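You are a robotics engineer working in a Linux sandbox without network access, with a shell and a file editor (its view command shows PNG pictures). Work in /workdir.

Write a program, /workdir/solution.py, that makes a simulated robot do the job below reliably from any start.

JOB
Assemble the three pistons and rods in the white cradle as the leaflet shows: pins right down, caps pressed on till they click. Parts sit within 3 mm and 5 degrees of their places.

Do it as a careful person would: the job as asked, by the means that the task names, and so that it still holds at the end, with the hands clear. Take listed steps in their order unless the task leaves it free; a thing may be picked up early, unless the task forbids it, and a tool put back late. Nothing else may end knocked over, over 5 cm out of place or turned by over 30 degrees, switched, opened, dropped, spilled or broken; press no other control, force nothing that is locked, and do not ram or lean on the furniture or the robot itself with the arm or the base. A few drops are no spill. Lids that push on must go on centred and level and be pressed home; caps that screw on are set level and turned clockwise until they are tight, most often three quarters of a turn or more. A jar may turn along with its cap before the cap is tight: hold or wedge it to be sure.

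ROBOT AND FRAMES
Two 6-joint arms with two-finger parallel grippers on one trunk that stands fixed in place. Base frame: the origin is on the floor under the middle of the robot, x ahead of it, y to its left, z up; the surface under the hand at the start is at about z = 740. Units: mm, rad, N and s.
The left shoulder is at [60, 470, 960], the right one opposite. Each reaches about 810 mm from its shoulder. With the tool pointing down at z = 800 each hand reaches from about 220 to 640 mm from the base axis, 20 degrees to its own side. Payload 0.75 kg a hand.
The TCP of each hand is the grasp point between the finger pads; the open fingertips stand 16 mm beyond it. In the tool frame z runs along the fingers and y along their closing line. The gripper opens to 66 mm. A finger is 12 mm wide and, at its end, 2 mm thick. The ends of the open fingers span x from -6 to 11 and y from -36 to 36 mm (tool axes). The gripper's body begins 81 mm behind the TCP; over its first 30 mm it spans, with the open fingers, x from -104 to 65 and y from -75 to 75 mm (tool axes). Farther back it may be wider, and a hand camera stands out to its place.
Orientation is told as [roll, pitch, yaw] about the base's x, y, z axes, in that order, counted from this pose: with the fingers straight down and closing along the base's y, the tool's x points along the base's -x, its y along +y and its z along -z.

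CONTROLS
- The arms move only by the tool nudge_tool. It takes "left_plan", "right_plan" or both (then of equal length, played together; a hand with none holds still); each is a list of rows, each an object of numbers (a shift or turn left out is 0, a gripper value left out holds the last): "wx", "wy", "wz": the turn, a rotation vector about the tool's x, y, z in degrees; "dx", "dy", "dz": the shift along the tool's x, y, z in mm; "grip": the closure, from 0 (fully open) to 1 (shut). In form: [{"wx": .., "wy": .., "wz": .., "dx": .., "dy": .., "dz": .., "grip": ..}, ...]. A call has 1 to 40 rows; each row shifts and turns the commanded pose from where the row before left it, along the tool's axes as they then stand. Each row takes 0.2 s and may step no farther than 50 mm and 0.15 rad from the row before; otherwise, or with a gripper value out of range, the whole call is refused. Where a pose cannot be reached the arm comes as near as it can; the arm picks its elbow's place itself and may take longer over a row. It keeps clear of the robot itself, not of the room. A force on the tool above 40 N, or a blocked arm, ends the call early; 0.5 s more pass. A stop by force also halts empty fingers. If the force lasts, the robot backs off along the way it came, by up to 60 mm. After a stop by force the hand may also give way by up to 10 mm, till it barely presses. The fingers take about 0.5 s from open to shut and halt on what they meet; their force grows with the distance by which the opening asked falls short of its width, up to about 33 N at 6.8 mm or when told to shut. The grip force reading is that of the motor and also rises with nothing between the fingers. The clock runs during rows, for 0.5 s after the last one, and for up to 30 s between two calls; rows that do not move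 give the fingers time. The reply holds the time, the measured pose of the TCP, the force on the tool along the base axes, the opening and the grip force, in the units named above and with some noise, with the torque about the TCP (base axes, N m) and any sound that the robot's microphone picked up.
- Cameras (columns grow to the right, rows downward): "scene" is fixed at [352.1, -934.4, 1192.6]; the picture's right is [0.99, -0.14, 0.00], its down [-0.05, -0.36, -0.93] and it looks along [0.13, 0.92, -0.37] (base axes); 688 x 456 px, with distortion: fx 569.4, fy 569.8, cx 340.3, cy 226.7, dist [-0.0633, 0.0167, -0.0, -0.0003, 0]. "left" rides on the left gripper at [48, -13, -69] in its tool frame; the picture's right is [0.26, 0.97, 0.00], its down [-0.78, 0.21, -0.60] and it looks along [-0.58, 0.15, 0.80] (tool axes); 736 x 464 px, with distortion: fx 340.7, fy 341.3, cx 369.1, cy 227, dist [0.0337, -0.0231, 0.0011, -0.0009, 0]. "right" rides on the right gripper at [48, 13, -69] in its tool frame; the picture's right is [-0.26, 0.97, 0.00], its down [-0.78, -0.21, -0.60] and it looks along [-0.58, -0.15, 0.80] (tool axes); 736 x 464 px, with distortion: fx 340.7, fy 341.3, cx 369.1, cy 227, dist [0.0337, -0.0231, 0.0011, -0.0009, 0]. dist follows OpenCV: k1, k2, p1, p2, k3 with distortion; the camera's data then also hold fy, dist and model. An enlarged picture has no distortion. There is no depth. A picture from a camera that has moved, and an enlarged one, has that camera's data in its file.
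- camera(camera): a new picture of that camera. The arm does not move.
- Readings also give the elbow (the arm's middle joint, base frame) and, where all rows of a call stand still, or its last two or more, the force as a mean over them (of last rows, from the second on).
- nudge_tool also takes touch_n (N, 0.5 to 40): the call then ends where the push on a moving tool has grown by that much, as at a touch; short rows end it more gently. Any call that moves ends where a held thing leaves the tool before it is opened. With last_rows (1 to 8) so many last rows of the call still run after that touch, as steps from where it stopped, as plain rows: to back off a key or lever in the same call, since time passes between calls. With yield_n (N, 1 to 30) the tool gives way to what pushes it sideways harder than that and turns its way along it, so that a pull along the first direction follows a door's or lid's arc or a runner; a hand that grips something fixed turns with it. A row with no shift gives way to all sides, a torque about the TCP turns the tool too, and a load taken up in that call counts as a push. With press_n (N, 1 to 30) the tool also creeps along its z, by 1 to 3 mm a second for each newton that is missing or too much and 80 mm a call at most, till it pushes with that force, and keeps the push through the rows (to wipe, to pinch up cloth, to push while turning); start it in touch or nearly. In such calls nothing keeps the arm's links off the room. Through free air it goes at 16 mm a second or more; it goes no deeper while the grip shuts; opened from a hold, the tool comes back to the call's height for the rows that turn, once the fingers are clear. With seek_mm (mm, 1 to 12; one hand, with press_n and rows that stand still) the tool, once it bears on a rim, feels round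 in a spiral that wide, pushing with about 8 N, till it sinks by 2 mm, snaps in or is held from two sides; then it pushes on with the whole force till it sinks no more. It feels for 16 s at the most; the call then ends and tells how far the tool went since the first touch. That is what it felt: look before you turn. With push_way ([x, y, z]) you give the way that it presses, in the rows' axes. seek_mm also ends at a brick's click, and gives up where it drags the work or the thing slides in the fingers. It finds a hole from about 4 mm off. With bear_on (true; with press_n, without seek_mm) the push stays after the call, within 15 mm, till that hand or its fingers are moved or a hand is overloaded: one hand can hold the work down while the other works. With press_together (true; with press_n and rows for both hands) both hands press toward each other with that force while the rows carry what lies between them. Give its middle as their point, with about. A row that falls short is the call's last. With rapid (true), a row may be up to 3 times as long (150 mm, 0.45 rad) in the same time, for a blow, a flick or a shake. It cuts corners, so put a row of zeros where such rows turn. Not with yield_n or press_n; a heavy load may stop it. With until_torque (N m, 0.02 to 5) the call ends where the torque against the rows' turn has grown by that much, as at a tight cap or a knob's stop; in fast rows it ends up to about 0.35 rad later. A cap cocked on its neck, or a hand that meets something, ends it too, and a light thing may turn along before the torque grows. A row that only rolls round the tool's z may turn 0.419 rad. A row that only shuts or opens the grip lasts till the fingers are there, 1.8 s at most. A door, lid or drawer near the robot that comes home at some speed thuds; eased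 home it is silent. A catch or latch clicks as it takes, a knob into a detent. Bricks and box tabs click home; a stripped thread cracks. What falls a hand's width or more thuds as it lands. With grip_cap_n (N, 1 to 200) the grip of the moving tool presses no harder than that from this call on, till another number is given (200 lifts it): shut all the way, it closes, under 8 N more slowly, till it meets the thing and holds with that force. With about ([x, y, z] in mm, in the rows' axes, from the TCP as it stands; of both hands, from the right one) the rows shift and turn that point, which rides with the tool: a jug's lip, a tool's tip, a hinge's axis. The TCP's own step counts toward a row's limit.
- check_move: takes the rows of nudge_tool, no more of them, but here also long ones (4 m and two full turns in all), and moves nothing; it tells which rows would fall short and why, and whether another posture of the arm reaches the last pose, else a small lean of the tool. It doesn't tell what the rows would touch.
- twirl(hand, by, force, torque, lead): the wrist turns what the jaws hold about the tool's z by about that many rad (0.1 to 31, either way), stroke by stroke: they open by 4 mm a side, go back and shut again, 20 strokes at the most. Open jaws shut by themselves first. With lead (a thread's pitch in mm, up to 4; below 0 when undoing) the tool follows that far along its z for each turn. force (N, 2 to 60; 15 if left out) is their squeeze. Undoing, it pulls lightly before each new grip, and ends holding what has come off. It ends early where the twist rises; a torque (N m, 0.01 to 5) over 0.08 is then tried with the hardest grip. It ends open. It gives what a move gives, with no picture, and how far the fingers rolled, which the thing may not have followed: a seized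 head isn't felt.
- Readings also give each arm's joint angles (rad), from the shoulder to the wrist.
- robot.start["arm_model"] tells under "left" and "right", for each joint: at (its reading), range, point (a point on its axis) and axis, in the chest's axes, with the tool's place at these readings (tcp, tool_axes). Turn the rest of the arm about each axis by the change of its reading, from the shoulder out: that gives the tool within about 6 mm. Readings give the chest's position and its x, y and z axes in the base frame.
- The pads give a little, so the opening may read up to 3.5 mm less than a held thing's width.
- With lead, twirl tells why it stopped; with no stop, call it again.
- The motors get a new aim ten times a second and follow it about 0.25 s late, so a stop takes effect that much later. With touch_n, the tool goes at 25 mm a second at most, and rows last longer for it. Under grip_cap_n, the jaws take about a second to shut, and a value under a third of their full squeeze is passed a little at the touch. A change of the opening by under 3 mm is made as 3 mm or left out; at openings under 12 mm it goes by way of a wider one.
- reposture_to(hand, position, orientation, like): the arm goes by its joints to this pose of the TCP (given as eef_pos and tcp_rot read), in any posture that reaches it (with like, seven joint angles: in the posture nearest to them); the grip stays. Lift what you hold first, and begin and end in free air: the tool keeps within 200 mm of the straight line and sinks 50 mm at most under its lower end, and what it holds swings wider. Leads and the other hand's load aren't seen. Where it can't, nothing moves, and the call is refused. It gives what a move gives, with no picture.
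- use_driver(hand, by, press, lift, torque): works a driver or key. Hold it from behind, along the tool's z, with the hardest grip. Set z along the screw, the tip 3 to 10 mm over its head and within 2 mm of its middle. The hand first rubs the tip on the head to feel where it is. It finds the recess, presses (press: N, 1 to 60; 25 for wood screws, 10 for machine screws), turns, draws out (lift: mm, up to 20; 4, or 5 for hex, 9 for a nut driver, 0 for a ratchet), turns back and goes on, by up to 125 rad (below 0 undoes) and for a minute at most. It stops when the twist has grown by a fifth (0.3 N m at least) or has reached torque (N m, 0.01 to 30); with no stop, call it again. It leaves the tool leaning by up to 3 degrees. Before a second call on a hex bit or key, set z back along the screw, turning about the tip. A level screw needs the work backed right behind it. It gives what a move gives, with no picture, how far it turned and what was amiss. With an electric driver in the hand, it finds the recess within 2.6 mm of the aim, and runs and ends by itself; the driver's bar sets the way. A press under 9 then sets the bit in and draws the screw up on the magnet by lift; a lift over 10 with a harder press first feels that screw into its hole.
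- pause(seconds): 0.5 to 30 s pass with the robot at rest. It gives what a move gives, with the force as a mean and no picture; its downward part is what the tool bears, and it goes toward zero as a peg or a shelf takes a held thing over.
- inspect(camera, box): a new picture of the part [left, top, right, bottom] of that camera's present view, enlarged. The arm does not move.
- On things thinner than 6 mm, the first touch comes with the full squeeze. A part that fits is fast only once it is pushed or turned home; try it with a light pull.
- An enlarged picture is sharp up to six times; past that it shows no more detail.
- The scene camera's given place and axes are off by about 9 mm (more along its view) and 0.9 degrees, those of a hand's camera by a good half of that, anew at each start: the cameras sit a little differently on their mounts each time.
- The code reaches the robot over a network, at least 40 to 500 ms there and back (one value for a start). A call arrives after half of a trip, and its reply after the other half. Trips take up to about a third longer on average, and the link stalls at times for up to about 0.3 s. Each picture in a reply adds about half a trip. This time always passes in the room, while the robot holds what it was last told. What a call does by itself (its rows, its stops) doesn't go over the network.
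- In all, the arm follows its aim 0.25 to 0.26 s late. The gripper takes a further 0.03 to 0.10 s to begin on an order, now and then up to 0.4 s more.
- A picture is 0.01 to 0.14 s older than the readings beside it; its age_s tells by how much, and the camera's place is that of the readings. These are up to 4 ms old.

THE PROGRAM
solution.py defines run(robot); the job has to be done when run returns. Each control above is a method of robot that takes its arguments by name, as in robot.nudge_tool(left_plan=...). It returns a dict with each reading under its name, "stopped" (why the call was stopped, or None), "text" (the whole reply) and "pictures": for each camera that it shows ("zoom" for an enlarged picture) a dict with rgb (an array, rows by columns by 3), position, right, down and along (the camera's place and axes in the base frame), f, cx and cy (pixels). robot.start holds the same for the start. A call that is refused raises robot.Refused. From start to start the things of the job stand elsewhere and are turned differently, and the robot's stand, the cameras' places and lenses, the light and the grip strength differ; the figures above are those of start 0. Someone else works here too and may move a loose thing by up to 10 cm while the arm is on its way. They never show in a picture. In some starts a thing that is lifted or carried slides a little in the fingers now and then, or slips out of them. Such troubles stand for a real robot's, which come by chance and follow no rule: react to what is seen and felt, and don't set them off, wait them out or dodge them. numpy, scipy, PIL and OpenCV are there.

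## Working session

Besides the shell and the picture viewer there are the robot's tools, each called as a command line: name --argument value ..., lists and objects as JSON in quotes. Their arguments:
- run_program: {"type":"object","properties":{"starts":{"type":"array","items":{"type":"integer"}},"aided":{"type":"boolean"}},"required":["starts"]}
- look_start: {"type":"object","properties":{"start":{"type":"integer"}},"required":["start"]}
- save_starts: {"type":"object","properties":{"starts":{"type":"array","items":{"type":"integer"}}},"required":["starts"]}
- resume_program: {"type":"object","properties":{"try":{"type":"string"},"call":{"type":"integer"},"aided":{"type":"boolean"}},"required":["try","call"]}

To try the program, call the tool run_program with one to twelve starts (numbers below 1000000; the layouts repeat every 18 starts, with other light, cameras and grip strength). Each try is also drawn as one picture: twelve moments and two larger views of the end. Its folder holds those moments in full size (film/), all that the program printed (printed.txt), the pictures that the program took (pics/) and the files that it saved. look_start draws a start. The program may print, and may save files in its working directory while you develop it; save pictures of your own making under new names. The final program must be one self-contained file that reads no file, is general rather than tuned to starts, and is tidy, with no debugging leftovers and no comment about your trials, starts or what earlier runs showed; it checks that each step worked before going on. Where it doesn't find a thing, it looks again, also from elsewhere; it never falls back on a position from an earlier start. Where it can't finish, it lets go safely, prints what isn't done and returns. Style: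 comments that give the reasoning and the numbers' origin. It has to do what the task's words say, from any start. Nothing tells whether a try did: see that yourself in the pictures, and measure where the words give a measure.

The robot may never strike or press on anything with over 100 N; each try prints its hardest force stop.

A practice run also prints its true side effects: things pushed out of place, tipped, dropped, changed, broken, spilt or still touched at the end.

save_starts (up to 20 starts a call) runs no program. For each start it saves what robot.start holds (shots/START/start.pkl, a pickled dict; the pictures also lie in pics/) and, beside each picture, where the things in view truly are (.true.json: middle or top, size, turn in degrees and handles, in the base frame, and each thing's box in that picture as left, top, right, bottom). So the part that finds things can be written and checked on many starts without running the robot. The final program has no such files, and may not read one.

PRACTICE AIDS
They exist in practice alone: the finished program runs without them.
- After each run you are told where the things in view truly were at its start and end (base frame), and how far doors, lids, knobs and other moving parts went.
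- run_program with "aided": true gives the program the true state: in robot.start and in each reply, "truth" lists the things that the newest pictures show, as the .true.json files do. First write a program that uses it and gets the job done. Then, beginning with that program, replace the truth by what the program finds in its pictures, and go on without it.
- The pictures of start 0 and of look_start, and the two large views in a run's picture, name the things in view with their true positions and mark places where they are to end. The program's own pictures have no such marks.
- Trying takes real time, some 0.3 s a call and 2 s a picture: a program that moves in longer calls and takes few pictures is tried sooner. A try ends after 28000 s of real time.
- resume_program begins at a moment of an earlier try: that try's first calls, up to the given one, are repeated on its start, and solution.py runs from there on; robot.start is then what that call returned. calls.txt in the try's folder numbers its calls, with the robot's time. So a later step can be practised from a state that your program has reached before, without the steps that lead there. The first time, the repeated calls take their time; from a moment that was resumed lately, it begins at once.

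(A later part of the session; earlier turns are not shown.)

```bash
cd /workdir && cat sol/f_cell.py sol/c_models.py dev.py exp.py lg.sh mk.sh
```

```text
# ------------------------------------------------------------------------------------------------ the workplace

CAMERA_SPREAD = spread(1.2, 0.005)      # of a calibrated hand camera's pose, from the residuals of calibrations


def green_patch(shot):
    """Where on the table the largest patch of green lies, which is the cradle's plate; None if there is none."""
    view = shot.views[0]
    mask = (likeness(view.blurred(1), GREEN) > 0.5).astype(np.uint8)
    mask = cv2.morphologyEx(mask, cv2.MORPH_OPEN, np.ones((3, 3)))
    v, u = np.nonzero(mask)
    if len(u) < 300:
        return None
    P = on_plane(shot, view, np.c_[u, v], TABLE + 7)
    # The leaflet's drawings are green too, but seem to lie farther off than any place that an arm can reach.
    P = P[P[:, 0] < 720]
    return (np.percentile(P, 3, axis=0) + np.percentile(P, 97, axis=0)) / 2 if len(P) > 300 else None


def on_plane(shot, view, uv, height):
    """Where the rays through these pixels come down to a height."""
    rays = view.rays(uv) @ shot.pose[:3, :3].T
    return shot.pose[:3, 3] + rays * ((height - shot.pose[2, 3]) / np.minimum(rays[:, 2], -1e-3))[:, None]


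class Cell:
    """The robot and what is known of the things round it."""

    def __init__(self, robot):
        self.robot, self.reading, self.heard = robot, robot.start, ""
        self.cradle = self.leaflet = None
        self.racks, self.parts = [], []
        self.arms = [Arm(self, name) for name in SIDE]

    def call(self, control, **arguments):
        try:
            reply = getattr(self.robot, control)(**arguments)
        except self.robot.Refused as refusal:
            raise Trouble(f"{control} was refused: {refusal}")
        if "left_eef_pos" in reply:
            self.reading = reply
        self.heard += "".join(line for line in reply["text"].splitlines() if line.startswith("heard"))
        return reply

    def other(self, arm):
        return self.arms[1 - self.arms.index(arm)]

    def things(self):
        return [b for b in (self.cradle, self.leaflet, TRUNK) if b] + self.racks + self.parts

    def scene(self, arm):
        """What may show in a hand's pictures and is modelled well enough to say what it hides."""
        return [self.cradle, *self.parts, *self.racks, self.other(arm).body()]

    def place_cradle(self, T):
        self.cradle = self.cradle or Body(CRADLE, T)
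        self.cradle.pose = T
        self.leaflet = Body(LEAFLET, T @ LEAFLET_PLACE)

    # -------------------------------------------------------------------------------------------- keeping clear

    def clearance(self, points, bodies, most=25.0):
        """The least distance from these points to the table and to these bodies, up to most."""
        least, lo, hi = min(most, points[:, 2].min() - TABLE), points.min(0), points.max(0)
        for body in bodies:
            if least > 0 and np.linalg.norm(np.clip(body.middle, lo, hi) - body.middle) < body.model.radius + least:
                least = body.distance(points, least)
        return least

    def swept(self, arm, path, bodies):
        """The clearance of hand and load at each joint vector of a path."""
        points = arm.hand()[1].skin
        if arm.load:
            points = np.r_[points, apply(arm.hold, arm.load.model.skin)]
        return np.array([self.clearance(apply(forward(arm.side, q), points), bodies) for q in path])

    def routes(self, arm, goal):
        """Ways to a pose: up, across and down again, from the lowest to the highest."""
        for height in (0, 70, 100, 130, 170, 220):
            A, B = (shift(z=max(0, TABLE + height - T[2, 3])) @ T for T in (arm.tool, goal))
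            if min(arm.ease(A), arm.ease(B)) < min(0.15, arm.ease(arm.tool), arm.ease(goal)) - 0.01:
                continue
            qa, qb = backward(arm.side, A), backward(arm.side, B)
            across = np.linspace(qa, qb, int(np.abs(qb - qa).max() / 0.03) + 2)
            yield arm.line(arm.tool, A) + list(across[1:]) + arm.line(B, goal)

    def cross(self, arm, goal):
        """Takes a hand to a pose by the lowest way that keeps 18 mm clear, which is twice what the tool strays."""
        things, ways = [b for b in self.things() if b is not arm.load], []
        for path in self.routes(arm, goal):
            room = self.swept(arm, path, things)
            # Near both ends the way only has to lead away from whatever is close there.
            rise = 2.0 * np.arange(len(path))
            lack = (np.minimum(18, np.minimum(room[0] + rise, room[-1] + rise[::-1]) - 2) - room).max()
            if room.min() > min(room[0], room[-1], 8) - 2:
                ways.append((lack + 0.5 * len(ways), path))
            if lack <= 0:
                break
        if not ways:
            raise Trouble(f"no free way for the {arm.name} hand")
        arm.follow(min(ways, key=lambda w: w[0])[1], 25 if arm.load else 36)

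    def park(self, arm):
        """Hand up and out to its own side."""
        goal = pose(lean(-0.3 * arm.side, 0), (340, 400 * arm.side, 960))
        if np.linalg.norm(arm.tool[:3, 3] - goal[:3, 3]) > 30:
            self.cross(arm, goal)

    def travel(self, arm, goal):
        """Only one arm works at a time, so that the two can't meet."""
        self.park(self.other(arm))
        self.cross(arm, goal)

    def face(self, arm, target, turn=0.0, tilt=0.15, distance=260):
        """Turns a hand's camera on a place, from as near to the wanted stand as the arm reaches with ease."""
        way, things = rz(arm.bearing(target))[:, 0], [b for b in self.things() if b is not arm.load]
        changes = itertools.product(range(0, 200, 15), (0, -0.1, 0.1, -0.2, 0.2, 0.35), (0, 30, 60))
        for back, more, up in sorted(changes, key=lambda c: c[0] + 250 * abs(c[1]) + c[2]):
            goal = shift(*(0, 0, up) - back * way) @ arm.sight(target, arm.bearing(target) - turn * arm.side,
                                                               tilt + more, distance)
            if arm.ease(goal) > 0.3 and self.swept(arm, [backward(arm.side, goal)], things)[0] > 20:
                return self.travel(arm, goal)
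        raise Trouble(f"the {arm.name} camera has no view of a place")

    # -------------------------------------------------------------------------------------------- calibration

    def fit_mount(self, arm, shot):
        """The camera's true place on the hand, from the fingers in its picture, and the inverse of its covariance.

        It is off by about 5 mm and half a degree; the search goes to more than twice that.
        """
        fingers = Body(Model(finger_solids(arm.opening)[::2]), np.eye(4))
        camera, fits = Shot(arm.mount, shot.views, (PIN, shift(z=-100))), []
        guesses = [shift(*by) for by in itertools.product(range(-12, 13, 4), repeat=3)]
        for T in search(camera, fingers.model, guesses, 2, keep=8):
            camera.pose = inv(T) @ arm.mount
            for reach in (3.0, 1.5):
                fit = Fit([camera], {camera: spread(5, 0.004)}, [fingers], [fingers], reach)
            fits.append((fit.share[fingers], camera.pose, fit.doubt[camera]))
        share, arm.mount, doubt = max(fits, key=lambda f: f[0])
        NOTE('mount', share, arm.mount[:3, 3])
        # The fingers' model is true at their ends, but may be turned about these by half a degree.
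        about = adjoint(inv(arm.mount) @ shift(*TIP)) * spread(0.3, 0.01)
        return arm.mount, np.linalg.inv(doubt + about @ about.T)

    def find_cradle(self, arm):
        """The first sight of the cradle, while the camera's pose is still off by degrees."""
        for y, z in ((20, 960), (120, 1000), (-100, 1000)):
            self.travel(arm, pose(lean(-0.2 * arm.side, 0.1), (400, y * arm.side, z)))
            shot = arm.shoot()
            patch = green_patch(shot)
            if patch is None:
                continue
            guesses = [pose(rz(yaw), (*patch[:2], TABLE)) @ shift(50) for yaw in np.arange(-0.4, 0.41, 0.04)]
            fits = []
            for T in search(shot, CRADLE, guesses, 70):
                body = Body(CRADLE, T)
                fits.append((Fit([shot], {body: spread(30, 0.1)}, [], [body], 8.0).share[body], body.pose))
            share, T = max(fits, key=lambda f: f[0], default=(0, None))
            if share > 0.5:
                return shot, T
        raise Trouble("the cradle is not to be seen")

    def calibrate(self):
        """Finds each arm's joint offsets and camera mount, and the cradle, from views of the cradle."""
        sights, mounts = [], {}
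        for arm in self.arms:
            shot, seen = self.find_cradle(arm)
            if self.cradle is None:
                self.place_cradle(pose(rz(heading(seen)), (*seen[:2, 3], TABLE)))
            mounts[arm] = self.fit_mount(arm, shot)
            shot.pose = self.cradle.pose @ inv(seen) @ shot.pose
            # Azimuth beside the bearing, tilt, distance and point of aim: the postures of the work, and some more.
            views = [None, (0, 0.1, 240, -90, 0), (0.1, 0.6, 200, -30, 45), (-0.7, 0.7, 190, -20, 60),
                     (-0.7, 0.3, 170, -70, 80), (0, 0.75, 180, 0, 10), (0.6, 0.4, 220, -80, 30),
                     (0, 0.35, 160, -120, 0), (-0.5, 0.9, 230, 0, 90), (-0.3, 0.1, 250, -100, 110)]
            for view in views:
                if view:
                    turn, tilt, distance, x, y = view
                    self.face(arm, apply(self.cradle.pose, (x, y * arm.side, LANE)), turn, tilt, distance)
                    shot = arm.shoot()
                shot.pose = self.cradle.pose @ inv(search(shot, CRADLE, [self.cradle.pose], 15)[0]) @ shot.pose
                fit = Fit([shot], {shot: spread(20, 0.05)}, [self.cradle], [self.cradle], 5.0)
                if fit.share[self.cradle] > 0.45:
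                    sights.append((arm, arm.read_joints(), inv(self.cradle.pose) @ shot.pose,
                                   np.linalg.inv(fit.doubt[shot] + np.diag(spread(0.3, 0.0015) ** 2))))
                    self.solve(sights, mounts)
            if sum(s[0] is arm for s in sights) < 5:
                raise Trouble(f"the {arm.name} arm could not be calibrated")
        return sights

    def solve(self, sights, mounts):
        """Least squares for the cradle's pose, the offsets and the mounts, over all sights of the cradle so far."""
        level = pose(rz(heading(self.cradle.pose)), (*self.cradle.pose[:2, 3], TABLE))
        for _ in range(4):
            H, b = np.zeros((30, 30)), np.zeros(30)

            def add(columns, J, info, error):
                H[np.ix_(columns, columns)] += J.T @ info @ J
                b[columns] -= J.T @ info @ error

            add(np.r_[:6], np.eye(6), np.diag(spread((50, 50, 1), (1e-4, 1e-4, 0.1)) ** -2), gap(level, self.cradle.pose))
            for arm, first in zip(self.arms, (6, 18)):
                add(np.r_[first:first + 6], np.eye(6), np.diag(spread(0.025, 0.06) ** -2), arm.offset)
                mount, info = mounts.get(arm, (arm.mount, np.eye(6)))
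                add(np.r_[first + 6:first + 12], np.eye(6), info, gap(mount, arm.mount))
                for _, q, seen, info in (s for s in sights if s[0] is arm):
                    camera = forward(arm.side, q + arm.offset) @ arm.mount
                    J = np.kron(np.eye(2), camera[:3, :3].T) @ jacobian(arm.side, q + arm.offset, camera[:3, 3])
                    error = gap(self.cradle.pose @ seen, camera)
                    # A sight that disagrees with the rest counts for less.
                    doubted = info / (1 + error @ info @ error / 30 * (len(sights) > 4))
                    add(np.r_[:6, first:first + 12], np.c_[-adjoint(inv(seen)), J, np.eye(6)], doubted, error)
            x = np.linalg.solve(H, b)
            self.place_cradle(self.cradle.pose @ twist(x[:6]))
            for arm, first in zip(self.arms, (6, 18)):
                arm.offset = arm.offset + x[first:first + 6]
                arm.mount = arm.mount @ twist(x[first + 6:first + 12])


# ------------------------------------------------------------------------------------------------ the things
# All sizes are in mm and were measured in enlarged pictures, by fitting these shapes to them.
# Cradle axes: x along the lanes, 0 where they end at the seats; y = 0 on the middle lane; z = 0 on the table.

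PITCH = 90.0        # from lane to lane
LANE = 28.06        # height of a lane's top
AXIS = 37.7         # height of a seated piston's axis
FLAT = 19.8         # from the piston's axis to its flats
BORE = 22.0         # from the piston's skirt end to its pin hole
HALF = 8.3          # half the thickness of rod and cap
SPAN = 105.3        # from the rod's split face to its eye


def seat(foot, stuff):
    """The trough and the end stop that hold a piston, as they stand on the cradle."""
    half = [(36, foot), (36, 28.4), (30.8, 28.4), (21.4, 17.5)]
    return [prism(half + [(-y, z) for y, z in half[::-1]], 0, 0.3, 33, stuff),
            prism([(53.2, foot), (62.8, foot), (62.8, 31.4), (56, 31.4), (53.2, 26)], 1, -20, 20, stuff)]


def cradle_model():
    lip = prism([(28.46, LANE - 1), (32, LANE - 1), (32, LANE + 3.4), (30.4, LANE + 3.4), (28.46, LANE + 0.5)],
                0, -163.2, -55.5, WHITE)
    lane = [box(-163.2, 0, -32, 32, 7, LANE, WHITE)] + paired([lip]) + seat(7, WHITE)
    bolts = [lathe([(6, 7), (5, 11)], 2, BLACK, (x, 45), 12) for x in (-153.2, 55.9)]
    plate = box(-168.4, 67.2, -134.8, 134.8, 0, 7, GREEN)
    return Model([plate] + lane + paired(moved(lane, (0, PITCH, 0)) + bolts))


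def piston_model():
    """x along the axis, from the skirt end to the crown; z up the pin hole, from the clip that stops the pin."""
    wide = np.sqrt(29 ** 2 - FLAT ** 2)
    corners = np.array([(0, -wide), (34.6, -wide), (34.6, wide), (0, wide)]) - (BORE, 0)
    a = np.sort(np.r_[np.linspace(-np.pi, np.pi, 24, endpoint=False) + 0.01, np.arctan2(corners[:, 1], corners[:, 0])])
    way = np.c_[np.cos(a), np.sin(a)]
    rim = way * (np.where(way > 0, corners[2], corners[0]) / way).min(1, keepdims=True) + (BORE, 0)
    hole = way * 8.1 + (BORE, 0)
    wall = loft([laid(rim, 2, 9.55), laid(rim, 2, FLAT), laid(hole, 2, FLAT), laid(hole, 2, 9.55)], SHINY, True)
    end = np.degrees(np.arcsin(FLAT / 29))
    cheek = prism(np.r_[arc(29, -end, end, 9), [(21, FLAT), (21, -FLAT)]], 0, 0, 34.6, SHINY)
    bands = [34.6] + [37.55 + 4.78 * i + w for i in range(3) for w in (0, 1.4)] + [51.7]
    crown = lathe([(29, x) for x in bands], 0, [SHINY, BLACK] * 3 + [SHINY])
    clip = lathe([(8.1, -FLAT + 0.3), (8.1, -18), (5, -18), (5, -FLAT + 0.3)], 2, IRON, (BORE, 0), 16, True)
    return Model(paired([wall], 2) + paired([cheek]) + [crown, clip])


def half_bearing(boss):
    """Half of the big end with its shell; x from the split face into the metal."""
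    end = np.degrees(np.arcsin(boss / 23.4))
    iron = np.r_[[(27.25, 0), (27.25, boss)], arc(23.4, end, 180 - end, 11), [(-27.25, boss), (-27.25, 0)],
                 arc(16.7, 180, 0, 15)]
    shell = np.r_[arc(16.7, 0, 180, 15), arc(15.5, 180, 0, 15)]
    return [prism(iron[:, ::-1], 2, -8.1, 8.1, IRON), prism(shell[:, ::-1], 2, -HALF, HALF, COPPER)]


def rod_model():
    """x from the split face to the eye."""
    shank = prism([(19, -10), (SPAN - 10, -7), (SPAN - 10, 7), (19, 10)], 2, -5.8, 5.8, IRON)
    eye = lathe([(11.6, -8), (11.6, 8), (8.2, 8), (8.2, -8)], 2, IRON, (SPAN, 0), 24, True)
    stud = lathe([(1.8, -20.8), (2.75, -19.6), (2.75, 1)], 0, IRON, (21.8, 0), 12)
    return Model(half_bearing(13.4) + [shank, eye] + paired([stud]))


def finger_solids(opening):
    """Tool axes. The fingers toe in by 5.6 degrees, so that only their ends are the opening apart."""
    side = np.array([(-0.7, 15.6), (9.1, 15.6), (18, -27.3), (20.1, -37.8), (27.6, -45.6), (30.5, -52), (28, -59),
                     (20, -63), (-20, -63), (-26, -55), (-21.9, -43.9)])
    inner, outer = laid(side, 1, 0.098 * (15.6 - side[:, 1])), laid(side, 1, 2.2 + 0.416 * (15.6 - side[:, 1]))
    outer[:, 1] = np.minimum(outer[:, 1], 25)
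    return paired(moved([loft([inner, outer], FINGER), box(-22, 20, 7, 24, -81, -62, FINGER)], (0, opening / 2, 0)))


def hand_model(side, opening):
    """Fingers, rail, motor, the plate on the back, and the camera on its stalk."""
    camera = prism([(65.5, -79.5), (56.5, -67.3), (44.3, -76.5), (53.5, -88.7)], 1, -10, 10, FINGER)
    return Model(finger_solids(opening) + moved([camera, box(0, 55, -5, 5, -95, -85, FINGER)], (0, -14 * side, 0))
                 + [box(-30, 24, -75, 75, -111, -81, FINGER), box(-45, 35, -35, 35, -210, -111, FINGER),
                    prism([(-30, -111), (-58, -85), (-111, -85), (-111, -124), (-30, -150)], 1, -30, 30, FINGER)])


CRADLE, PISTON, ROD = cradle_model(), piston_model(), rod_model()
CAP = Model(moved(half_bearing(13.1), flip=(-1, 1, 1)))     # x = 0 on the split face, the metal behind it
PIN = Model([lathe([(4, -19), (6.3, -19), (7.5, -17.8), (7.5, 17.8), (6.3, 19), (4, 19)], 2, SHINY, n=24,
                   hollow=True)])
# A piston's or pin's share of its rack, in the part's own axes.
PISTON_RACK = Model(moved(seat(5, BROWN) + [box(-6, 68, -45, 45, -2, 5, BROWN)],
                          (0, 0, -AXIS)))
PIN_RACK = Model([box(-13, 13, -40, 40, -23, -5, BROWN)])
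TRUNK = Body(Model([box(-150, 195, -600, 600, 0, 860, FINGER)]), np.eye(4))     # with the 25 mm that the arms keep from it
# The leaflet leans back at about 50 degrees, just behind the cradle.
LEAFLET, LEAFLET_PLACE = Model([box(0, 350, -260, 260, -4, 0, WHITE)]), pose(ry(-0.9), (80, -10, 0))




# ---- development only
import pickle, time, traceback, os
np.set_printoptions(precision=2, suppress=True, linewidth=190)
DEG = spread(1, 180 / np.pi)
NCALL = [0]
_call = Cell.call
def call(self, control, **a):
    r = _call(self, control, **a); NCALL[0] += 1
    known = ('t:', 'left_', 'right_', 'chest', 'stops so far', 'left joints', 'right joints')
    if control != 'inspect':
        extra = [l for l in r['text'].split('\n') if l and not l.startswith(known)]
        if extra: log('TEXT', extra)
    return r
Cell.call = call
def overlay(fit, gamma=0.8):
    ims = {}
    for (shot, view, body, o), (J, r, w) in zip(fit.outlines, fit.last):
        im = ims.setdefault(id(view), np.ascontiguousarray((255 * np.clip(view.rgb / 255, 0, 1) ** gamma).astype(np.uint8)[..., ::-1]))
        uv = view.project(apply(inv(shot.pose) @ body.pose, o.points))
        for u, ok in zip(uv, (w > 0.15) & (np.abs(r) < 1.5)): cv2.circle(im, tuple((u * 16).astype(int).tolist()), 16, (255, 0, 0) if ok else (0, 0, 255), -1, cv2.LINE_AA, 4)
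    return list(ims.values())
def save_fit(fit, tag):
    for i, im in enumerate(overlay(fit)): cv2.imwrite(f'o{NCALL[0]:04d}_{tag}_{i}.jpg', im, [cv2.IMWRITE_JPEG_QUALITY, 85])
def report(cell, sights):
    print('cradle', cell.cradle.pose[:3, 3], np.degrees(heading(cell.cradle.pose)).round(2))
    for arm in cell.arms:
        E = np.array([gap(cell.cradle.pose @ s[2] @ inv(arm.mount), forward(arm.side, s[1] + arm.offset)) * DEG for s in sights if s[0] is arm])
        print(arm.name, len(E), 'off', (arm.offset * 1000).round(), 'mount', arm.mount[:3, 3], 'rms', np.sqrt((E ** 2).mean(0)), 'sag', (arm.sag * 1000).round())
def pack(shot):
    return dict(pose=shot.pose.copy(), views=[dict(rgb=v.rgb.astype(np.uint8), f=v.f, cx=v.centre[0], cy=v.centre[1]) for v in shot.views], mount=inv(shot.fingers[1]), opening=2 * shot.fingers[0].boxes[0, 0, 1])
LOG = None; LOOKS = {}; TROUBLES = []
def log(*a):
    global LOG
    LOG = LOG or open('log.txt', 'w'); print(f'[{NCALL[0]}]', *a, file=LOG, flush=True)
def pp(T):
    return '%s %s' % (T[:3, 3].round(1), np.degrees(Rotation.from_matrix(T[:3, :3]).as_euler('xyz')).round(1))
def NOTE(what, *a):
    if what == 'recognise':
        fit, part, place, merit = a
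        log('rec', part.kind.name, place.round(), 'askew %d share %.2f shown %d merit %.2f' % (part.askew, fit.share[part], fit.shown[part], merit), pp(part.pose))
        if merit > 0.4: save_fit(fit, 'rec_%s_%02d' % (part.kind.name, merit * 100))
    elif what == 'look':
        fit, before = a
        for b in fit.share:
            log('look', getattr(getattr(b, 'kind', None), 'name', 'cradle'), 'share %.2f shown %d' % (fit.share[b], fit.shown[b]), pp(b.pose), 'moved', gap(before[b], b.pose) * DEG if b in before else '', 'sd', np.sqrt(np.diag(fit.doubt[b])) * DEG if b in fit.doubt else '')
        LOOKS[NCALL[0]] = LOOKS.get(NCALL[0], -1) + 1; save_fit(fit, 'look' + 'abcdefghijklmnopqrstuvwxyz'[LOOKS[NCALL[0]]] * (LOOKS[NCALL[0]] > 0))
        if min(fit.share.values()) < 0.62 and not LOOKS[NCALL[0]]: pickle.dump(dict(shots=[pack(s) for s in {id(o[0]): o[0] for o in fit.outlines}.values()], bodies=[(getattr(getattr(b, 'kind', None), 'name', 'cradle'), before.get(b), b.pose) for b in fit.share]), open(f'look{NCALL[0]:04d}.pkl', 'wb'))
    else:
        log(what, *a)
        if what == 'TROUBLE': TROUBLES.append('%d %s' % (NCALL[0], str(a[0])[:60]))
def checkpoint(cell, tag):
    S = dict(n=NCALL[0], cradle=cell.cradle.pose, racks=[(r.model is PIN_RACK, r.pose) for r in cell.racks], parts=[(KINDS.index(p.kind), p.pose, p.lane) for p in cell.parts],
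             arms=[dict({k: getattr(a, k) for k in ('mount', 'offset', 'way', 'sag', 'friction', 'aim', 'hold')}, load=cell.parts.index(a.load) if a.load else None, lens={k: (v if k != 'rgb' else np.zeros(v.shape, np.uint8)) for k, v in a.lens.items()}) for a in cell.arms])
    pickle.dump(S, open(f'ck_{NCALL[0]:04d}_{tag}.pkl', 'wb')); log('checkpoint', tag)
def restore(cls, robot, f):
    S = pickle.load(open(f, 'rb')); cell = cls.__new__(cls); NCALL[0] = S['n']
    cell.robot, cell.reading, cell.heard, cell.cradle = robot, robot.start, '', None
    cell.place_cradle(S['cradle']); cell.racks = [Body(PIN_RACK if k else PISTON_RACK, T) for k, T in S['racks']]; cell.parts = []; cell.arms = []
    for k, T, lane in S['parts']:
        cell.parts.append(Part(KINDS[k], T)); cell.parts[-1].lane = lane; cell.parts[-1].clicked = lane is not None; cell.parts[-1].place = inv(cell.cradle.pose) @ T
    for name, d in zip(SIDE, S['arms']):
        a = Arm.__new__(Arm); a.__dict__.update(d); a.cell, a.name, a.side, a.hands = cell, name, SIDE[name], {}
        a.load = None if d['load'] is None else cell.parts[d['load']]; cell.arms.append(a)
    return cell
def desc(G): return 'x%3.0f z%3.0f lean%3.0f roll%3.0f' % (*apply(G, TIP)[::2], np.degrees(np.arctan2(G[0, 2], -G[2, 2])), np.degrees(np.arcsin(G[2, 1]))) + ' spun' * int(G[1, 1] < 0)
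RESUME=None
def run(robot):
    t0=time.time(); job=restore(Job,robot,RESUME) if RESUME else Job(robot)
    try:
        job.rest() if RESUME else job.assemble()
        print('DONE')
    except Trouble as t: print('FAILED',t)
    except Exception: print(traceback.format_exc()[-700:])
    job.free_hands()
    for arm in job.arms: job.park(arm)
    print(NCALL,round(time.time()-t0),round(time.process_time()),TROUBLES)
#!/bin/bash
# lg.sh RUN FROM TO [pattern to leave out]
awk -v a=$2 -v b=$3 '{n=substr($1,2)+0; if(n>=a&&n<=b) print}' /workdir/runs/$1/log.txt | grep -v "${4:- rec \|look cradle\|checkp}" | sed 's/ sd .*//; s/  */ /g' | cut -c1-${W:-170}
#!/bin/bash
# mk.sh [extra files]: builds solution.py
cd /workdir; cat sol/[a-y]_*.py "$@" > solution.py; python3 -c "import solution"
```

```bash
cd /workdir && cat sol/d_vision.py sol/b_shapes.py
```

```text
# ------------------------------------------------------------------------------------------------ fitting shapes
# Everything is measured by laying a model's edges on the edges in a picture.

class View:
    """A picture without distortion."""

    def __init__(self, picture):
        self.rgb = np.asarray(picture["rgb"], np.float32)
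        self.f, self.centre = float(picture["f"]), np.array([picture["cx"], picture["cy"]], float)
        self.size = np.array(self.rgb.shape[1::-1])
        self.blurs = {}

    def project(self, P):
        return self.f * P[..., :2] / np.maximum(P[..., 2:], 1.0) + self.centre

    def rays(self, uv):
        return np.c_[(uv - self.centre) / self.f, np.ones(len(uv))]

    def grid(self):
        """Every third pixel: colours by row and column, and their places as one list."""
        rgb = self.blurred(1)[::3, ::3]
        return rgb, 3.0 * np.indices(rgb.shape[:2]).reshape(2, -1).T[:, ::-1]

    def inside(self, uv, margin=3):
        return ((uv > margin) & (uv < self.size - 1 - margin)).all(-1)

    def blurred(self, stride):
        if stride not in self.blurs:
            self.blurs[stride] = cv2.GaussianBlur(self.rgb, (0, 0), 0.8 * stride)
        return self.blurs[stride]

    def sample(self, uv, stride):
        u, v = np.moveaxis(uv.astype(np.float32), -1, 0)
        return cv2.remap(self.blurred(stride), u, v, cv2.INTER_LINEAR, borderMode=cv2.BORDER_REPLICATE)


class Shot:
    """The views from one place of a camera, and the fingers that stand in them."""

    def __init__(self, at, views, fingers):
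        self.pose, self.views, self.fingers = at, views, fingers

    def placed(self, bodies):
        """The bodies as (model, pose in the camera's axes); the fingers come last."""
        return [(b.model, inv(self.pose) @ b.pose) for b in bodies] + [self.fingers]


def cast(placed, rays):
    """Depth, material, normal and index of what each ray meets first; where it meets nothing, the table."""
    n = len(rays)
    depth, stuff, normal, owner = np.full(n, 1e4), np.full(n, WOOD), np.zeros((n, 3)), np.full(n, -1)
    ways = rays / np.linalg.norm(rays, axis=1, keepdims=True)
    for k, (model, T) in enumerate(placed):
        mine = np.flatnonzero(np.linalg.norm(np.cross(ways, apply(T, model.middle)), axis=1) < model.radius)
        if not len(mine):
            continue
        P, N = apply(T, model.tris), model.normal @ T[:3, :3].T
        off = (N * P[:, 0]).sum(1)
        facing = np.flatnonzero((off < 0) & (P[..., 2].max(1) > 1))
        walls = np.cross(np.roll(P[facing], 1, 1), P[facing]).astype(np.float32)
        R = rays[mine].astype(np.float32)
        r, t = np.nonzero((R @ walls[:, 0].T <= 0) & (R @ walls[:, 1].T <= 0) & (R @ walls[:, 2].T <= 0))
        r, t = mine[r], facing[t]
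        z = off[t] / np.minimum((rays[r] * N[t]).sum(1), -1e-9)
        order = np.argsort(-z)
        order = order[z[order] < depth[r[order]]]
        r, t = r[order], t[order]
        depth[r], stuff[r], normal[r], owner[r] = z[order], model.stuff[t], N[t], k
    return depth, stuff, normal, owner


class Outline:
    """Points on those edges of placed[k] that show in a view, with the material on either side."""

    def __init__(self, view, placed, k, most=400):
        model, T = placed[k]
        A, B = apply(T, model.start), apply(T, model.start + model.piece)
        front = np.einsum("ij,ikj->ik", inv(T)[:3, 3] - model.start, model.flanks) > 0
        ua, ub = view.project(A), view.project(B)
        drawn = ((front[:, 0] != front[:, 1]) | (model.sharp & front[:, 0])) & (A[:, 2] > 15)
        length = np.linalg.norm(ub - ua, axis=1) * drawn * (view.inside(ua) | view.inside(ub))
        run = np.cumsum(length)
        step = max(3.0, run[-1] / (2 * most))
        marks = np.arange(step / 2, run[-1], step)
        i = np.searchsorted(run, marks)
        P = model.start[i] + model.piece[i] * (1 - (run[i] - marks) / length[i])[:, None]
        uv, z = view.project(apply(T, P)), apply(T, P)[:, 2]
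        across = (ub - ua)[i][:, ::-1] * (1, -1) / length[i][:, None]
        hits = cast(placed, view.rays(np.r_[uv, uv - across, uv + across]))
        depth, stuff, normal, owner = (a.reshape(3, len(P), *a.shape[1:]) for a in hits)
        # Where two solids of a model meet flush there is nothing to see.
        flush = ((stuff[1] == stuff[2]) & ((normal[1] * normal[2]).sum(1) > 0.85)
                 & (np.abs(depth[1] - depth[2]) < 2 + 8 * z / view.f))
        seen = view.inside(uv, 6) & (depth[0] > z - 0.4) & (owner[1:] == k).any(0) & ~flush
        self.points, self.across, self.stuff = P[seen], across[seen], stuff[1:, seen].T
        self.border = (owner[1] != owner[2])[seen]
        self.shown = seen.sum() * step * np.median(z) / view.f if seen.any() else 0.0     # mm of edge


def ramp(value, lo, hi):
    return np.clip((value - lo) / (hi - lo), 0, 1)


def likeness(rgb, stuff):
    """How well colours suit materials, 0 to 1; by hue wherever light and exposure may change."""
    total = rgb.sum(-1) + 12
    warm, green = (rgb[..., 0] - rgb[..., 2]) / total, (rgb[..., 1] - rgb[..., 0]) / total
    grey = ramp(warm, 0.22, 0.15) * ramp(green, -0.12, -0.06)
    table = {WOOD: ramp(total, 60, 140) * (0.5 + 0.5 * ramp(warm, 0.06, 0.12)), WHITE: grey * ramp(total, 150, 250),
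             GREEN: ramp(green, 0.02, 0.08), IRON: 0.3 + 0.7 * grey, COPPER: ramp(warm, 0.02, 0.15),
             SHINY: np.ones_like(warm), BLACK: ramp(total, 520, 350), BROWN: ramp(warm, 0.08, 0.16),
             FINGER: ramp(total, 360, 260)}
    return np.choose(np.broadcast_to(stuff, warm.shape), [table[k] for k in sorted(table)])


def colour_steps():
    """For each pair of materials, the way that the colour goes from one to the other; zero where it's not sure."""
    usual = {WOOD: (190, 140, 95), WHITE: (230, 222, 195), GREEN: (55, 120, 95), IRON: (90, 86, 88),
             COPPER: (170, 95, 40), BLACK: (25, 22, 20), BROWN: (105, 62, 38), FINGER: (35, 30, 25)}
    steps = np.zeros((9, 9, 3))
    for a, b in itertools.product(usual, repeat=2):
        steps[a, b] = np.subtract(usual[b], usual[a])
    for warm in (WOOD, BROWN, COPPER):      # iron may shine brighter than these, but never warmer
        steps[IRON, warm], steps[warm, IRON] = (1, 0, -1), (-1, 0, 1)
    for dark in (BLACK, FINGER):
        steps[dark, SHINY], steps[SHINY, dark] = 1, -1
    return steps


STEPS = colour_steps()


def match(view, outline, uv, sigma):
    """For each outline point, how many pixels across it the likeliest edge lies, and its worth from 0 to 1."""
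    stride = 1 if sigma < 4 else 2 if sigma < 10 else 4
    reach = int(np.ceil(2.5 * sigma / stride)) + 2
    offsets = np.arange(-reach - 3, reach + 4) * stride
    line = uv[:, None] + offsets[None, :, None] * outline.across[:, None]
    I = view.sample(line, stride)
    slope = (I[:, 4:-2] - I[:, 2:-4]) / 2
    a, b = outline.stuff.T
    strength = np.linalg.norm(slope, axis=2) * ((slope * STEPS[a, b][:, None]).sum(2) >= 0)
    suits = likeness(I[:, :-6], a[:, None]) * likeness(I[:, 6:], b[:, None]) * view.inside(line[:, 3:-3])
    lo, mid, hi = strength[:, :-2], strength[:, 1:-1], strength[:, 2:]
    # The grain of the pictures gives slopes of up to about 2.5 grey levels a pixel.
    worth = ((mid >= lo) & (mid > hi) & (mid > 2.5)) * mid / (mid + 8) * suits[:, 1:-1]
    offsets = offsets[4:-4]
    i, j = np.arange(len(uv)), np.argmax(worth * np.exp(-0.5 * (offsets / (sigma + 0.5)) ** 2), 1)
    peak = 0.5 * (lo - hi)[i, j] / np.minimum((lo - 2 * mid + hi)[i, j], -1e-6)
    return offsets[j] + stride * np.clip(peak, -0.5, 0.5), worth[i, j]


class Fit:
    """Moves cameras and bodies till the modelled edges lie on the pictured ones.

    loose: {shot or body: how far off it may be, as a spread or covariance in its own axes}; marks: bodies that
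    stay, but whose edges hold the cameras; scene: all bodies, for what hides what; reach: how far off the edges may lie, in mm.
    Afterwards, by body: share (of its visible edges that were found) and shown (mm of them); by shot or body:
    doubt (the covariance of its pose).
    """

    def __init__(self, shots, loose, marks, scene, reach):
        self.slot = {item: slice(6 * i, 6 * i + 6) for i, item in enumerate(loose)}
        first = {item: item.pose for item in loose}
        prior = np.linalg.inv(block_diag(*(c if c.ndim == 2 else np.diag(c ** 2) for c in loose.values())))
        traced = [b for b in scene if b in loose or b in marks]
        # The search narrows by a third each round, to the 0.2 mm by which the models' sharp edges are off.
        rounds = int(np.log(reach / 0.2) / 0.4) + 3
        for n in range(rounds):
            if n in (0, rounds // 2, rounds - 2):
                outlines = [(shot, view, body, Outline(view, shot.placed(scene), scene.index(body)))
                            for shot in shots for view in shot.views for body in traced]
                outlines = [o for o in outlines if len(o[3].points) >= 5]
            rows = [self.rows(*o, max(0.2, reach * np.exp(-0.4 * n))) for o in outlines]
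            J, r, worth = (np.concatenate(a) for a in zip(*rows, (np.zeros((0, len(prior))), [], [])))
            off, x = np.concatenate([gap(first[item], item.pose) for item in loose]), np.zeros(len(prior))
            for _ in range(5):
                # Wrong matches lose their weight; ten neighbouring points count as one measurement.
                weight = worth / (1 + 2 * (r - J @ x) ** 2) ** 2 / 10
                self.info = J.T @ (J * weight[:, None])
                x = np.linalg.solve(self.info + prior, J.T @ (weight * r) - prior @ off)
            for item in loose:
                item.pose = item.pose @ twist(x[self.slot[item]])
        covariance = np.linalg.inv(self.info + prior)
        self.doubt = {item: covariance[s, s] for item, s in self.slot.items()}
        self.shown, found = {b: 0.0 for b in traced}, {b: 0.0 for b in traced}
        for (_, _, body, outline), (J, r, worth) in zip(outlines, rows):
            self.shown[body] += outline.shown
            found[body] += outline.shown * np.mean((worth > 0.15) & (np.abs(r - J @ x) < 1.5))
        self.share = {b: found[b] / max(self.shown[b], 1e-9) for b in traced}
        self.outlines, self.last = outlines, rows

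    def rows(self, shot, view, body, outline, reach):
        """One outline's equations, in units of the search's width."""
        T = inv(shot.pose) @ body.pose
        P, n = apply(T, outline.points), outline.across
        sigma = np.clip(reach * view.f / np.median(P[:, 2]), 0.8, 40)
        r, worth = match(view, outline, view.project(P), sigma)
        g = view.f / P[:, 2:] * np.c_[n, -(n * P[:, :2]).sum(1) / P[:, 2]]
        J = np.zeros((len(P), 6 * len(self.slot)))
        if shot in self.slot:
            J[:, self.slot[shot]] = -np.c_[g, np.cross(P, g)]
        if body in self.slot:
            g = g @ T[:3, :3]
            J[:, self.slot[body]] = np.c_[g, np.cross(outline.points, g)]
        return J / sigma, r / sigma, worth


def search(shot, model, poses, reach, scene=(), keep=4):
    """Slides the model, at each of the poses, up to reach mm across the shot's last view; the best few poses.

    An edge counts for a place as far as it runs the same way as the model's edge, and against it where it
    crosses, so that clutter adds up to nothing.
    """
    view, others = shot.views[-1], shot.placed(scene)
    depth = apply(inv(shot.pose) @ poses[0], model.middle)[2]
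    # Shrunk to where a pixel is a 40th of the model's radius, as the poses are only that near the truth.
    scale = min(1.0, 40 * depth / (view.f * model.radius))
    small = cv2.GaussianBlur(cv2.resize(view.rgb, None, fx=scale, fy=scale, interpolation=cv2.INTER_AREA), (0, 0), 0.7)
    slope = (cv2.Sobel(small, -1, 1, 0) + 1j * cv2.Sobel(small, -1, 0, 1)) / 8
    field = (slope ** 2).sum(2)
    field = field / (np.abs(field) + 60)
    m = int(reach * view.f * scale / max(depth, 20)) + 1
    field = np.pad(cv2.GaussianBlur(np.dstack([field.real, field.imag]).astype(np.float32), (0, 0), 1.2),
                   ((m + 1, m + 1), (m + 1, m + 1), (0, 0)))
    found = []
    for T in poses:
        local = inv(shot.pose) @ T
        outline = Outline(view, [(model, local)] + others, 0, 150)
        if len(outline.points) < 15:
            continue
        uv = np.round((view.project(apply(local, outline.points)) + 0.5) * scale - 0.5).astype(int) + 1
        way = (outline.across @ (1, 1j)) ** 2 * np.where(outline.border, 1.0, 0.5)
        score = sum(field[v:v + 2 * m + 1, u:u + 2 * m + 1] @ np.float32([w.real, w.imag]) for (u, v), w in zip(uv, way))
        v, u = np.unravel_index(np.argmax(score), score.shape)
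        middle = apply(local, model.middle)
        slide = np.array([u - m, v - m, 0]) / scale * middle[2] / view.f
        found.append((score[v, u] / np.sqrt(len(uv)), shot.pose @ shift(*slide) @ local))
    return [T for _, T in sorted(found, key=lambda f: -f[0])[:keep]]


# ------------------------------------------------------------------------------------------------ shapes
# A solid is (corners, outward triangles, material of each triangle).

WOOD, WHITE, GREEN, IRON, COPPER, SHINY, BLACK, BROWN, FINGER = range(9)


def fan(P):
    """Triangles that fill a plane polygon, found by cutting off its ears."""
    P = P - P.mean(0)
    normal = np.cross(P, np.roll(P, -1, 0)).sum(0)

    def turn(a, b, c):
        return np.cross(b - a, c - a) @ normal

    left, done = list(range(len(P))), []
    while len(left) > 3:
        for k in range(len(left)):
            ear = [left[k - 1], left[k], left[(k + 1) % len(left)]]
            a, b, c = P[ear]
            Q = P[[i for i in left if i not in ear]]
            if turn(a, b, c) > 1e-9 and not ((turn(a, b, Q) > 0) & (turn(b, c, Q) > 0) & (turn(c, a, Q) > 0)).any():
                break
        done.append(ear)
        del left[k]
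    return done + [left]


def loft(rings, stuff, hollow=False):
    """The skin through rings of points: with two lids or, if hollow, closing on itself. stuff may go by band."""
    rings = np.array(rings, float)
    m, n = rings.shape[:2]
    bands = np.broadcast_to(stuff, m if hollow else m - 1)
    F = []
    for j, i in itertools.product(range(len(bands)), range(n)):
        a, b, c, d = j * n + i, j * n + (i + 1) % n, (j + 1) % m * n + (i + 1) % n, (j + 1) % m * n + i
        F += [[a, b, c], [a, c, d]]
    if not hollow:
        F += [t[::-1] for t in fan(rings[0])] + [[i + (m - 1) * n for i in t] for t in fan(rings[-1])]
    V, F = rings.reshape(-1, 3), np.array(F)
    skin = np.repeat(bands, 2 * n)
    return V, (F if np.linalg.det(V[F]).sum() > 0 else F[:, ::-1]), np.r_[skin, [bands[0]] * (len(F) - len(skin))]


def laid(outline, axis, value):
    return np.insert(np.array(outline, float), axis, value, axis=1)


def prism(outline, axis, lo, hi, stuff):
    return loft([laid(outline, axis, lo), laid(outline, axis, hi)], stuff)


def box(x0, x1, y0, y1, z0, z1, stuff):
    return prism([(x0, y0), (x1, y0), (x1, y1), (x0, y1)], 2, z0, z1, stuff)


def arc(radius, first=0.0, last=360.0, n=32, centre=(0, 0)):
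    a = np.radians(np.linspace(first, last, n, endpoint=abs(last - first) < 360))
    return radius * np.c_[np.cos(a), np.sin(a)] + centre


def lathe(profile, axis, stuff, centre=(0, 0), n=32, hollow=False):
    return loft([laid(arc(r, n=n, centre=centre), axis, h) for r, h in profile], stuff, hollow)


def moved(solids, by=(0, 0, 0), flip=(1, 1, 1)):
    return [(V * flip + by, F if np.prod(flip) > 0 else F[:, ::-1], stuff) for V, F, stuff in solids]


def paired(solids, axis=1):
    """The solids and their mirror images."""
    return solids + moved(solids, flip=1 - 2 * np.eye(3)[axis])


class Model:
    """A shape with what the pictures and the clearance checks need: triangles, edges, boxes and skin points."""

    def __init__(self, solids):
        self.tris = np.concatenate([V[F] for V, F, _ in solids])
        self.stuff = np.concatenate([stuff for _, _, stuff in solids]).astype(int)
        self.boxes = np.array([(V.min(0), V.max(0)) for V, _, _ in solids])
        normal = np.cross(self.tris[:, 1] - self.tris[:, 0], self.tris[:, 2] - self.tris[:, 0])
        self.normal = normal / (np.linalg.norm(normal, axis=1, keepdims=True) + 1e-12)
        ends, faces, first = [], [], 0
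        for V, F, _ in solids:
            owner = {(f[k - 1], f[k]): first + i for i, f in enumerate(F) for k in range(3)}
            ends += [V[[a, b]] for a, b in owner if a < b]
            faces += [(i, owner[b, a]) for (a, b), i in owner.items() if a < b]
            first += len(F)
        ends, faces = np.array(ends), np.array(faces)
        bend = (self.normal[faces[:, 0]] * self.normal[faces[:, 1]]).sum(1)
        painted = self.stuff[faces[:, 0]] != self.stuff[faces[:, 1]]
        # Edges are cut into pieces of at most 5 mm, so that a piece is either seen or not.
        kept = np.flatnonzero((bend < 0.9995) | painted)
        count = np.ceil(np.linalg.norm(ends[kept, 1] - ends[kept, 0], axis=1) / 5 + 1e-9).astype(int)
        edge = np.repeat(kept, count)
        self.piece = (ends[edge, 1] - ends[edge, 0]) / np.repeat(count, count)[:, None]
        self.start = ends[edge, 0] + self.piece * np.concatenate([np.arange(c) for c in count])[:, None]
        self.flanks = self.normal[faces[edge]]
        self.sharp = ((bend < 0.85) | painted)[edge]
        skin = np.r_[self.tris.reshape(-1, 3), self.start, self.tris.mean(1)]
        self.skin = skin[np.unique(np.round(skin / 3), axis=0, return_index=True)[1]]
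        self.middle = (self.boxes[:, 0].min(0) + self.boxes[:, 1].max(0)) / 2
        self.radius = np.linalg.norm(self.skin - self.middle, axis=1).max()


class Body:
    """A model at a pose in the base frame."""

    def __init__(self, model, at):
        self.model, self.pose = model, at

    @property
    def middle(self):
        return apply(self.pose, self.model.middle)

    def distance(self, points, most=1000.0):
        """From the nearest of these points to the model's boxes, up to most; below zero inside one."""
        P, (lo, hi) = apply(inv(self.pose), points), self.model.boxes.transpose(1, 0, 2)
        P = P[((P > lo.min(0) - most) & (P < hi.max(0) + most)).all(1), None]
        out = np.maximum(lo - P, P - hi)
        return (np.linalg.norm(np.maximum(out, 0), axis=2) + np.minimum(out.max(2), 0)).min(initial=most)
```

```bash
cd /workdir && ls runs | tail -15; grep " rec " runs/035_start20/log.txt | sed 's/  */ /g' | cut -c1-150 | head -60
```

```text
034_start11
034_start2
034_start6
035_start11
035_start20
035_start21
035_start22
035_start23
035_start25
035_start27
035_start28
035_start30
035_start31
035_start33
035_start35
[47] rec cap [ 422. -276. 755.] askew 0 share 0.73 shown 362 merit 0.73 [ 435.5 -273.5 747.8] [ 0. -0. 8.4]
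[47] rec cap [ 422. -276. 755.] askew 0 share 0.73 shown 362 merit 0.73 [ 435.5 -273.5 747.8] [ 0. -0. 8.3]
[47] rec cap [ 422. -276. 755.] askew 0 share 0.73 shown 362 merit 0.73 [ 435.5 -273.4 747.8] [ 0.1 -0. 8.4]
[48] rec rod [ 597. -253. 755.] askew 0 share 0.74 shown 646 merit 0.74 [ 550.5 -258.3 748.2] [-0. -0.1 2. ]
[48] rec rod [ 597. -253. 755.] askew 0 share 0.72 shown 646 merit 0.72 [ 550.6 -258.3 748.2] [-0. -0.1 2. ]
[48] rec rod [ 597. -253. 755.] askew 0 share 0.74 shown 642 merit 0.74 [ 550.6 -258.3 748.1] [-0. -0. 2.]
[48] rec cap [ 597. -253. 755.] askew 0 share 0.33 shown 407 merit 0.22 [ 631.9 -265.2 748.3] [ 0. 0. -91.6]
[48] rec cap [ 597. -253. 755.] askew 0 share 0.31 shown 402 merit 0.19 [ 631.9 -247.1 748.4] [-0. -0. 98.7]
[48] rec cap [ 597. -253. 755.] askew 0 share 0.36 shown 383 merit 0.22 [ 622.7 -270.9 748.3] [ 0. -0. -109.3]
[49] rec cap [ 536. -432. 755.] askew 0 share 0.46 shown 428 merit 0.46 [ 551.3 -433.9 748.2] [-0. 0.1 -2.1]
[49] rec cap [ 536. -432. 755.] askew 0 share 0.42 shown 426 merit 0.42 [ 551.5 -433.7 748.3] [-0.1 0. -3.6]
[49] rec cap [ 536. -432. 755.] askew 0 share 0.31 shown 391 merit 0.31 [ 551.3 -433.7 748.3] [ -0.1 -0. -38.3]
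[52] rec cap [ 615. -341. 755.] askew 0 share 0.58 shown 415 merit 0.58 [ 605.1 -344.4 748.3] [ 0. -0. -169.2]
[52] rec cap [ 615. -341. 755.] askew 0 share 0.55 shown 412 merit 0.55 [ 605. -344.4 748.3] [ -0. -0. -164.6]
[52] rec cap [ 615. -341. 755.] askew 0 share 0.55 shown 416 merit 0.55 [ 605. -344.4 748.3] [ 0. 0. -172.9]
[53] rec cap [ 538. -431. 755.] askew 0 share 0.59 shown 437 merit 0.59 [ 550. -432.2 748.2] [ 0. 0.1 -2.6]
[53] rec cap [ 538. -431. 755.] askew 0 share 0.57 shown 437 merit 0.57 [ 550.1 -432.2 748.2] [ 0. 0.1 -2.8]
[53] rec cap [ 538. -431. 755.] askew 0 share 0.59 shown 437 merit 0.59 [ 550. -432.2 748.2] [ 0.1 0.1 -2.5]
[56] rec rod [ 683. -439. 755.] askew 0 share 0.65 shown 699 merit 0.65 [ 641.6 -426.7 748.1] [ -0. 0. -16.5]
[56] rec rod [ 683. -439. 755.] askew 0 share 0.65 shown 701 merit 0.65 [ 641.6 -426.7 748.1] [ -0. -0. -16.5]
[56] rec rod [ 683. -439. 755.] askew 0 share 0.67 shown 697 merit 0.67 [ 641.7 -426.8 748.1] [ -0. 0. -16.4]
[65] rec rod [ 668. -332. 755.] askew 0 share 0.49 shown 595 merit 0.49 [ 604.5 -345. 748.2] [ 0. 0.1 11. ]
[65] rec rod [ 668. -332. 755.] askew 0 share 0.50 shown 592 merit 0.50 [ 604.5 -345. 748.1] [ 0. 0.1 11. ]
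[65] rec rod [ 668. -332. 755.] askew 0 share 0.16 shown 706 merit 0.16 [ 603.4 -337.9 748.3] [-0. 0. 4.9]
[77] rec rod [623. 260. 755.] askew 0 share 0.08 shown 810 merit 0.02 [589.3 194.8 748.3] [ 0. 0. 92.]
[77] rec rod [623. 260. 755.] askew 0 share 0.08 shown 813 merit 0.02 [592.8 311.2 748.3] [ 0. -0. -90.3]
[77] rec rod [623. 260. 755.] askew 0 share 0.16 shown 794 merit 0.05 [652.7 171.4 748.3] [-0. 0. 83.9]
[78] rec rod [627. 156. 755.] askew 0 share 0.08 shown 767 merit 0.01 [621.6 208.4 748.3] [ 0. 0. -37.9]
[78] rec rod [627. 156. 755.] askew 0 share 0.21 shown 494 merit 0.06 [634.7 63.2 748.3] [-0. 0. 67.1]
[78] rec rod [627. 156. 755.] askew 0 share 0.10 shown 847 merit 0.03 [591.6 212.7 748.3] [ 0. -0. -82.9]
[79] rec rod [613. 366. 755.] askew 0 share 0.04 shown 891 merit 0.01 [590.2 306.1 748.3] [-0. 0. 95.9]
[79] rec rod [613. 366. 755.] askew 0 share 0.11 shown 879 merit 0.05 [587.7 310.4 748.3] [ 0. -0. 84.6]
[79] rec rod [613. 366. 755.] askew 0 share 0.08 shown 884 merit 0.02 [587.3 301.4 748.3] [-0. -0. 89.4]
[82] rec rod [618. 344. 755.] askew 0 share 0.14 shown 800 merit 0.04 [587.8 266.8 748.3] [-0. 0. 89.5]
[82] rec rod [618. 344. 755.] askew 0 share 0.07 shown 831 merit 0.02 [581. 285.6 748.3] [ 0. -0. 82.1]
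[82] rec rod [618. 344. 755.] askew 0 share 0.16 shown 816 merit 0.05 [586. 266.7 748.3] [-0. 0. 88.]
[83] rec rod [638. 257. 755.] askew 0 share 0.09 shown 556 merit 0.04 [650.7 249.3 748.3] [ -0. 0. -40.]
[83] rec rod [638. 257. 755.] askew 0 share 0.13 shown 419 merit 0.09 [662.3 198. 748.3] [ 0. 0. 95.5]
[83] rec rod [638. 257. 755.] askew 0 share 0.15 shown 386 merit 0.11 [657.2 197.6 748.3] [-0. 0. 92.9]
[90] rec rod [631. 353. 755.] askew 0 share 0.11 shown 315 merit 0.04 [603.4 434. 748.3] [ -0. -0. -94.6]
[90] rec rod [631. 353. 755.] askew 0 share 0.21 shown 356 merit 0.06 [594.3 432.8 748.2] [ 0. -0. -91.4]
[90] rec rod [631. 353. 755.] askew 0 share 0.22 shown 292 merit 0.07 [610.2 434. 748.3] [ -0. -0. -99.1]
[91] rec rod [634. 249. 755.] askew 0 share 0.17 shown 782 merit 0.07 [657.7 158.7 748.3] [-0. 0. 83.5]
[91] rec rod [634. 249. 755.] askew 0 share 0.22 shown 792 merit 0.09 [651.6 159.3 748.3] [ 0. -0. 79.9]
[91] rec rod [634. 249. 755.] askew 0 share 0.11 shown 782 merit 0.04 [675.4 308.2 748.3] [ 0. -0. -137.3]
[94] rec rod [614. 251. 755.] askew 0 share 0.09 shown 787 merit 0.02 [581.8 192.3 748.3] [ 0. -0. 89.6]
[94] rec rod [614. 251. 755.] askew 0 share 0.05 shown 816 merit 0.01 [586.7 194.8 748.3] [-0. -0. 93.3]
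[94] rec rod [614. 251. 755.] askew 0 share 0.14 shown 790 merit 0.05 [658.8 287.6 748.3] [ -0. 0. -103.3]
[95] rec rod [611. 354. 755.] askew 0 share 0.08 shown 846 merit 0.03 [590.5 302.7 748.3] [ 0. -0. 96.3]
[95] rec rod [611. 354. 755.] askew 0 share 0.13 shown 697 merit 0.04 [657.1 403.3 748.3] [ -0. 0. -104.5]
[95] rec rod [611. 354. 755.] askew 0 share 0.09 shown 822 merit 0.04 [589. 303.9 748.3] [ 0. 0. 93.9]
[98] rec rod [608. 336. 755.] askew 0 share 0.09 shown 391 merit 0.02 [543.7 367.9 748.3] [ 0. 0. -5.3]
[98] rec rod [608. 336. 755.] askew 0 share 0.12 shown 367 merit 0.03 [535.7 362.8 748.3] [-0. 0. 0.4]
[98] rec rod [608. 336. 755.] askew 0 share 0.10 shown 383 merit 0.03 [545.5 371.7 748.3] [ 0. -0. -9.]
[99] rec rod [623. 240. 755.] askew 0 share 0.14 shown 388 merit 0.02 [671. 168.5 748.3] [ 0. 0. 102.7]
[99] rec rod [623. 240. 755.] askew 0 share 0.14 shown 425 merit 0.02 [666.2 180. 748.3] [ 0. 0. 98.9]
[99] rec rod [623. 240. 755.] askew 0 share 0.11 shown 374 merit 0.02 [660.7 171.7 748.3] [-0. 0. 93.9]
[102] rec rod [604. 178. 755.] askew 0 share 0.13 shown 897 merit 0.09 [584.6 257.3 748.3] [ -0. 0. -82.7]
[102] rec rod [604. 178. 755.] askew 0 share 0.13 shown 903 merit 0.09 [586.8 257.5 748.3] [ -0. -0. -85.9]
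[102] rec rod [604. 178. 755.] askew 0 share 0.12 shown 903 merit 0.03 [585.6 258.6 748.3] [ 0. 0. -93.3]
```

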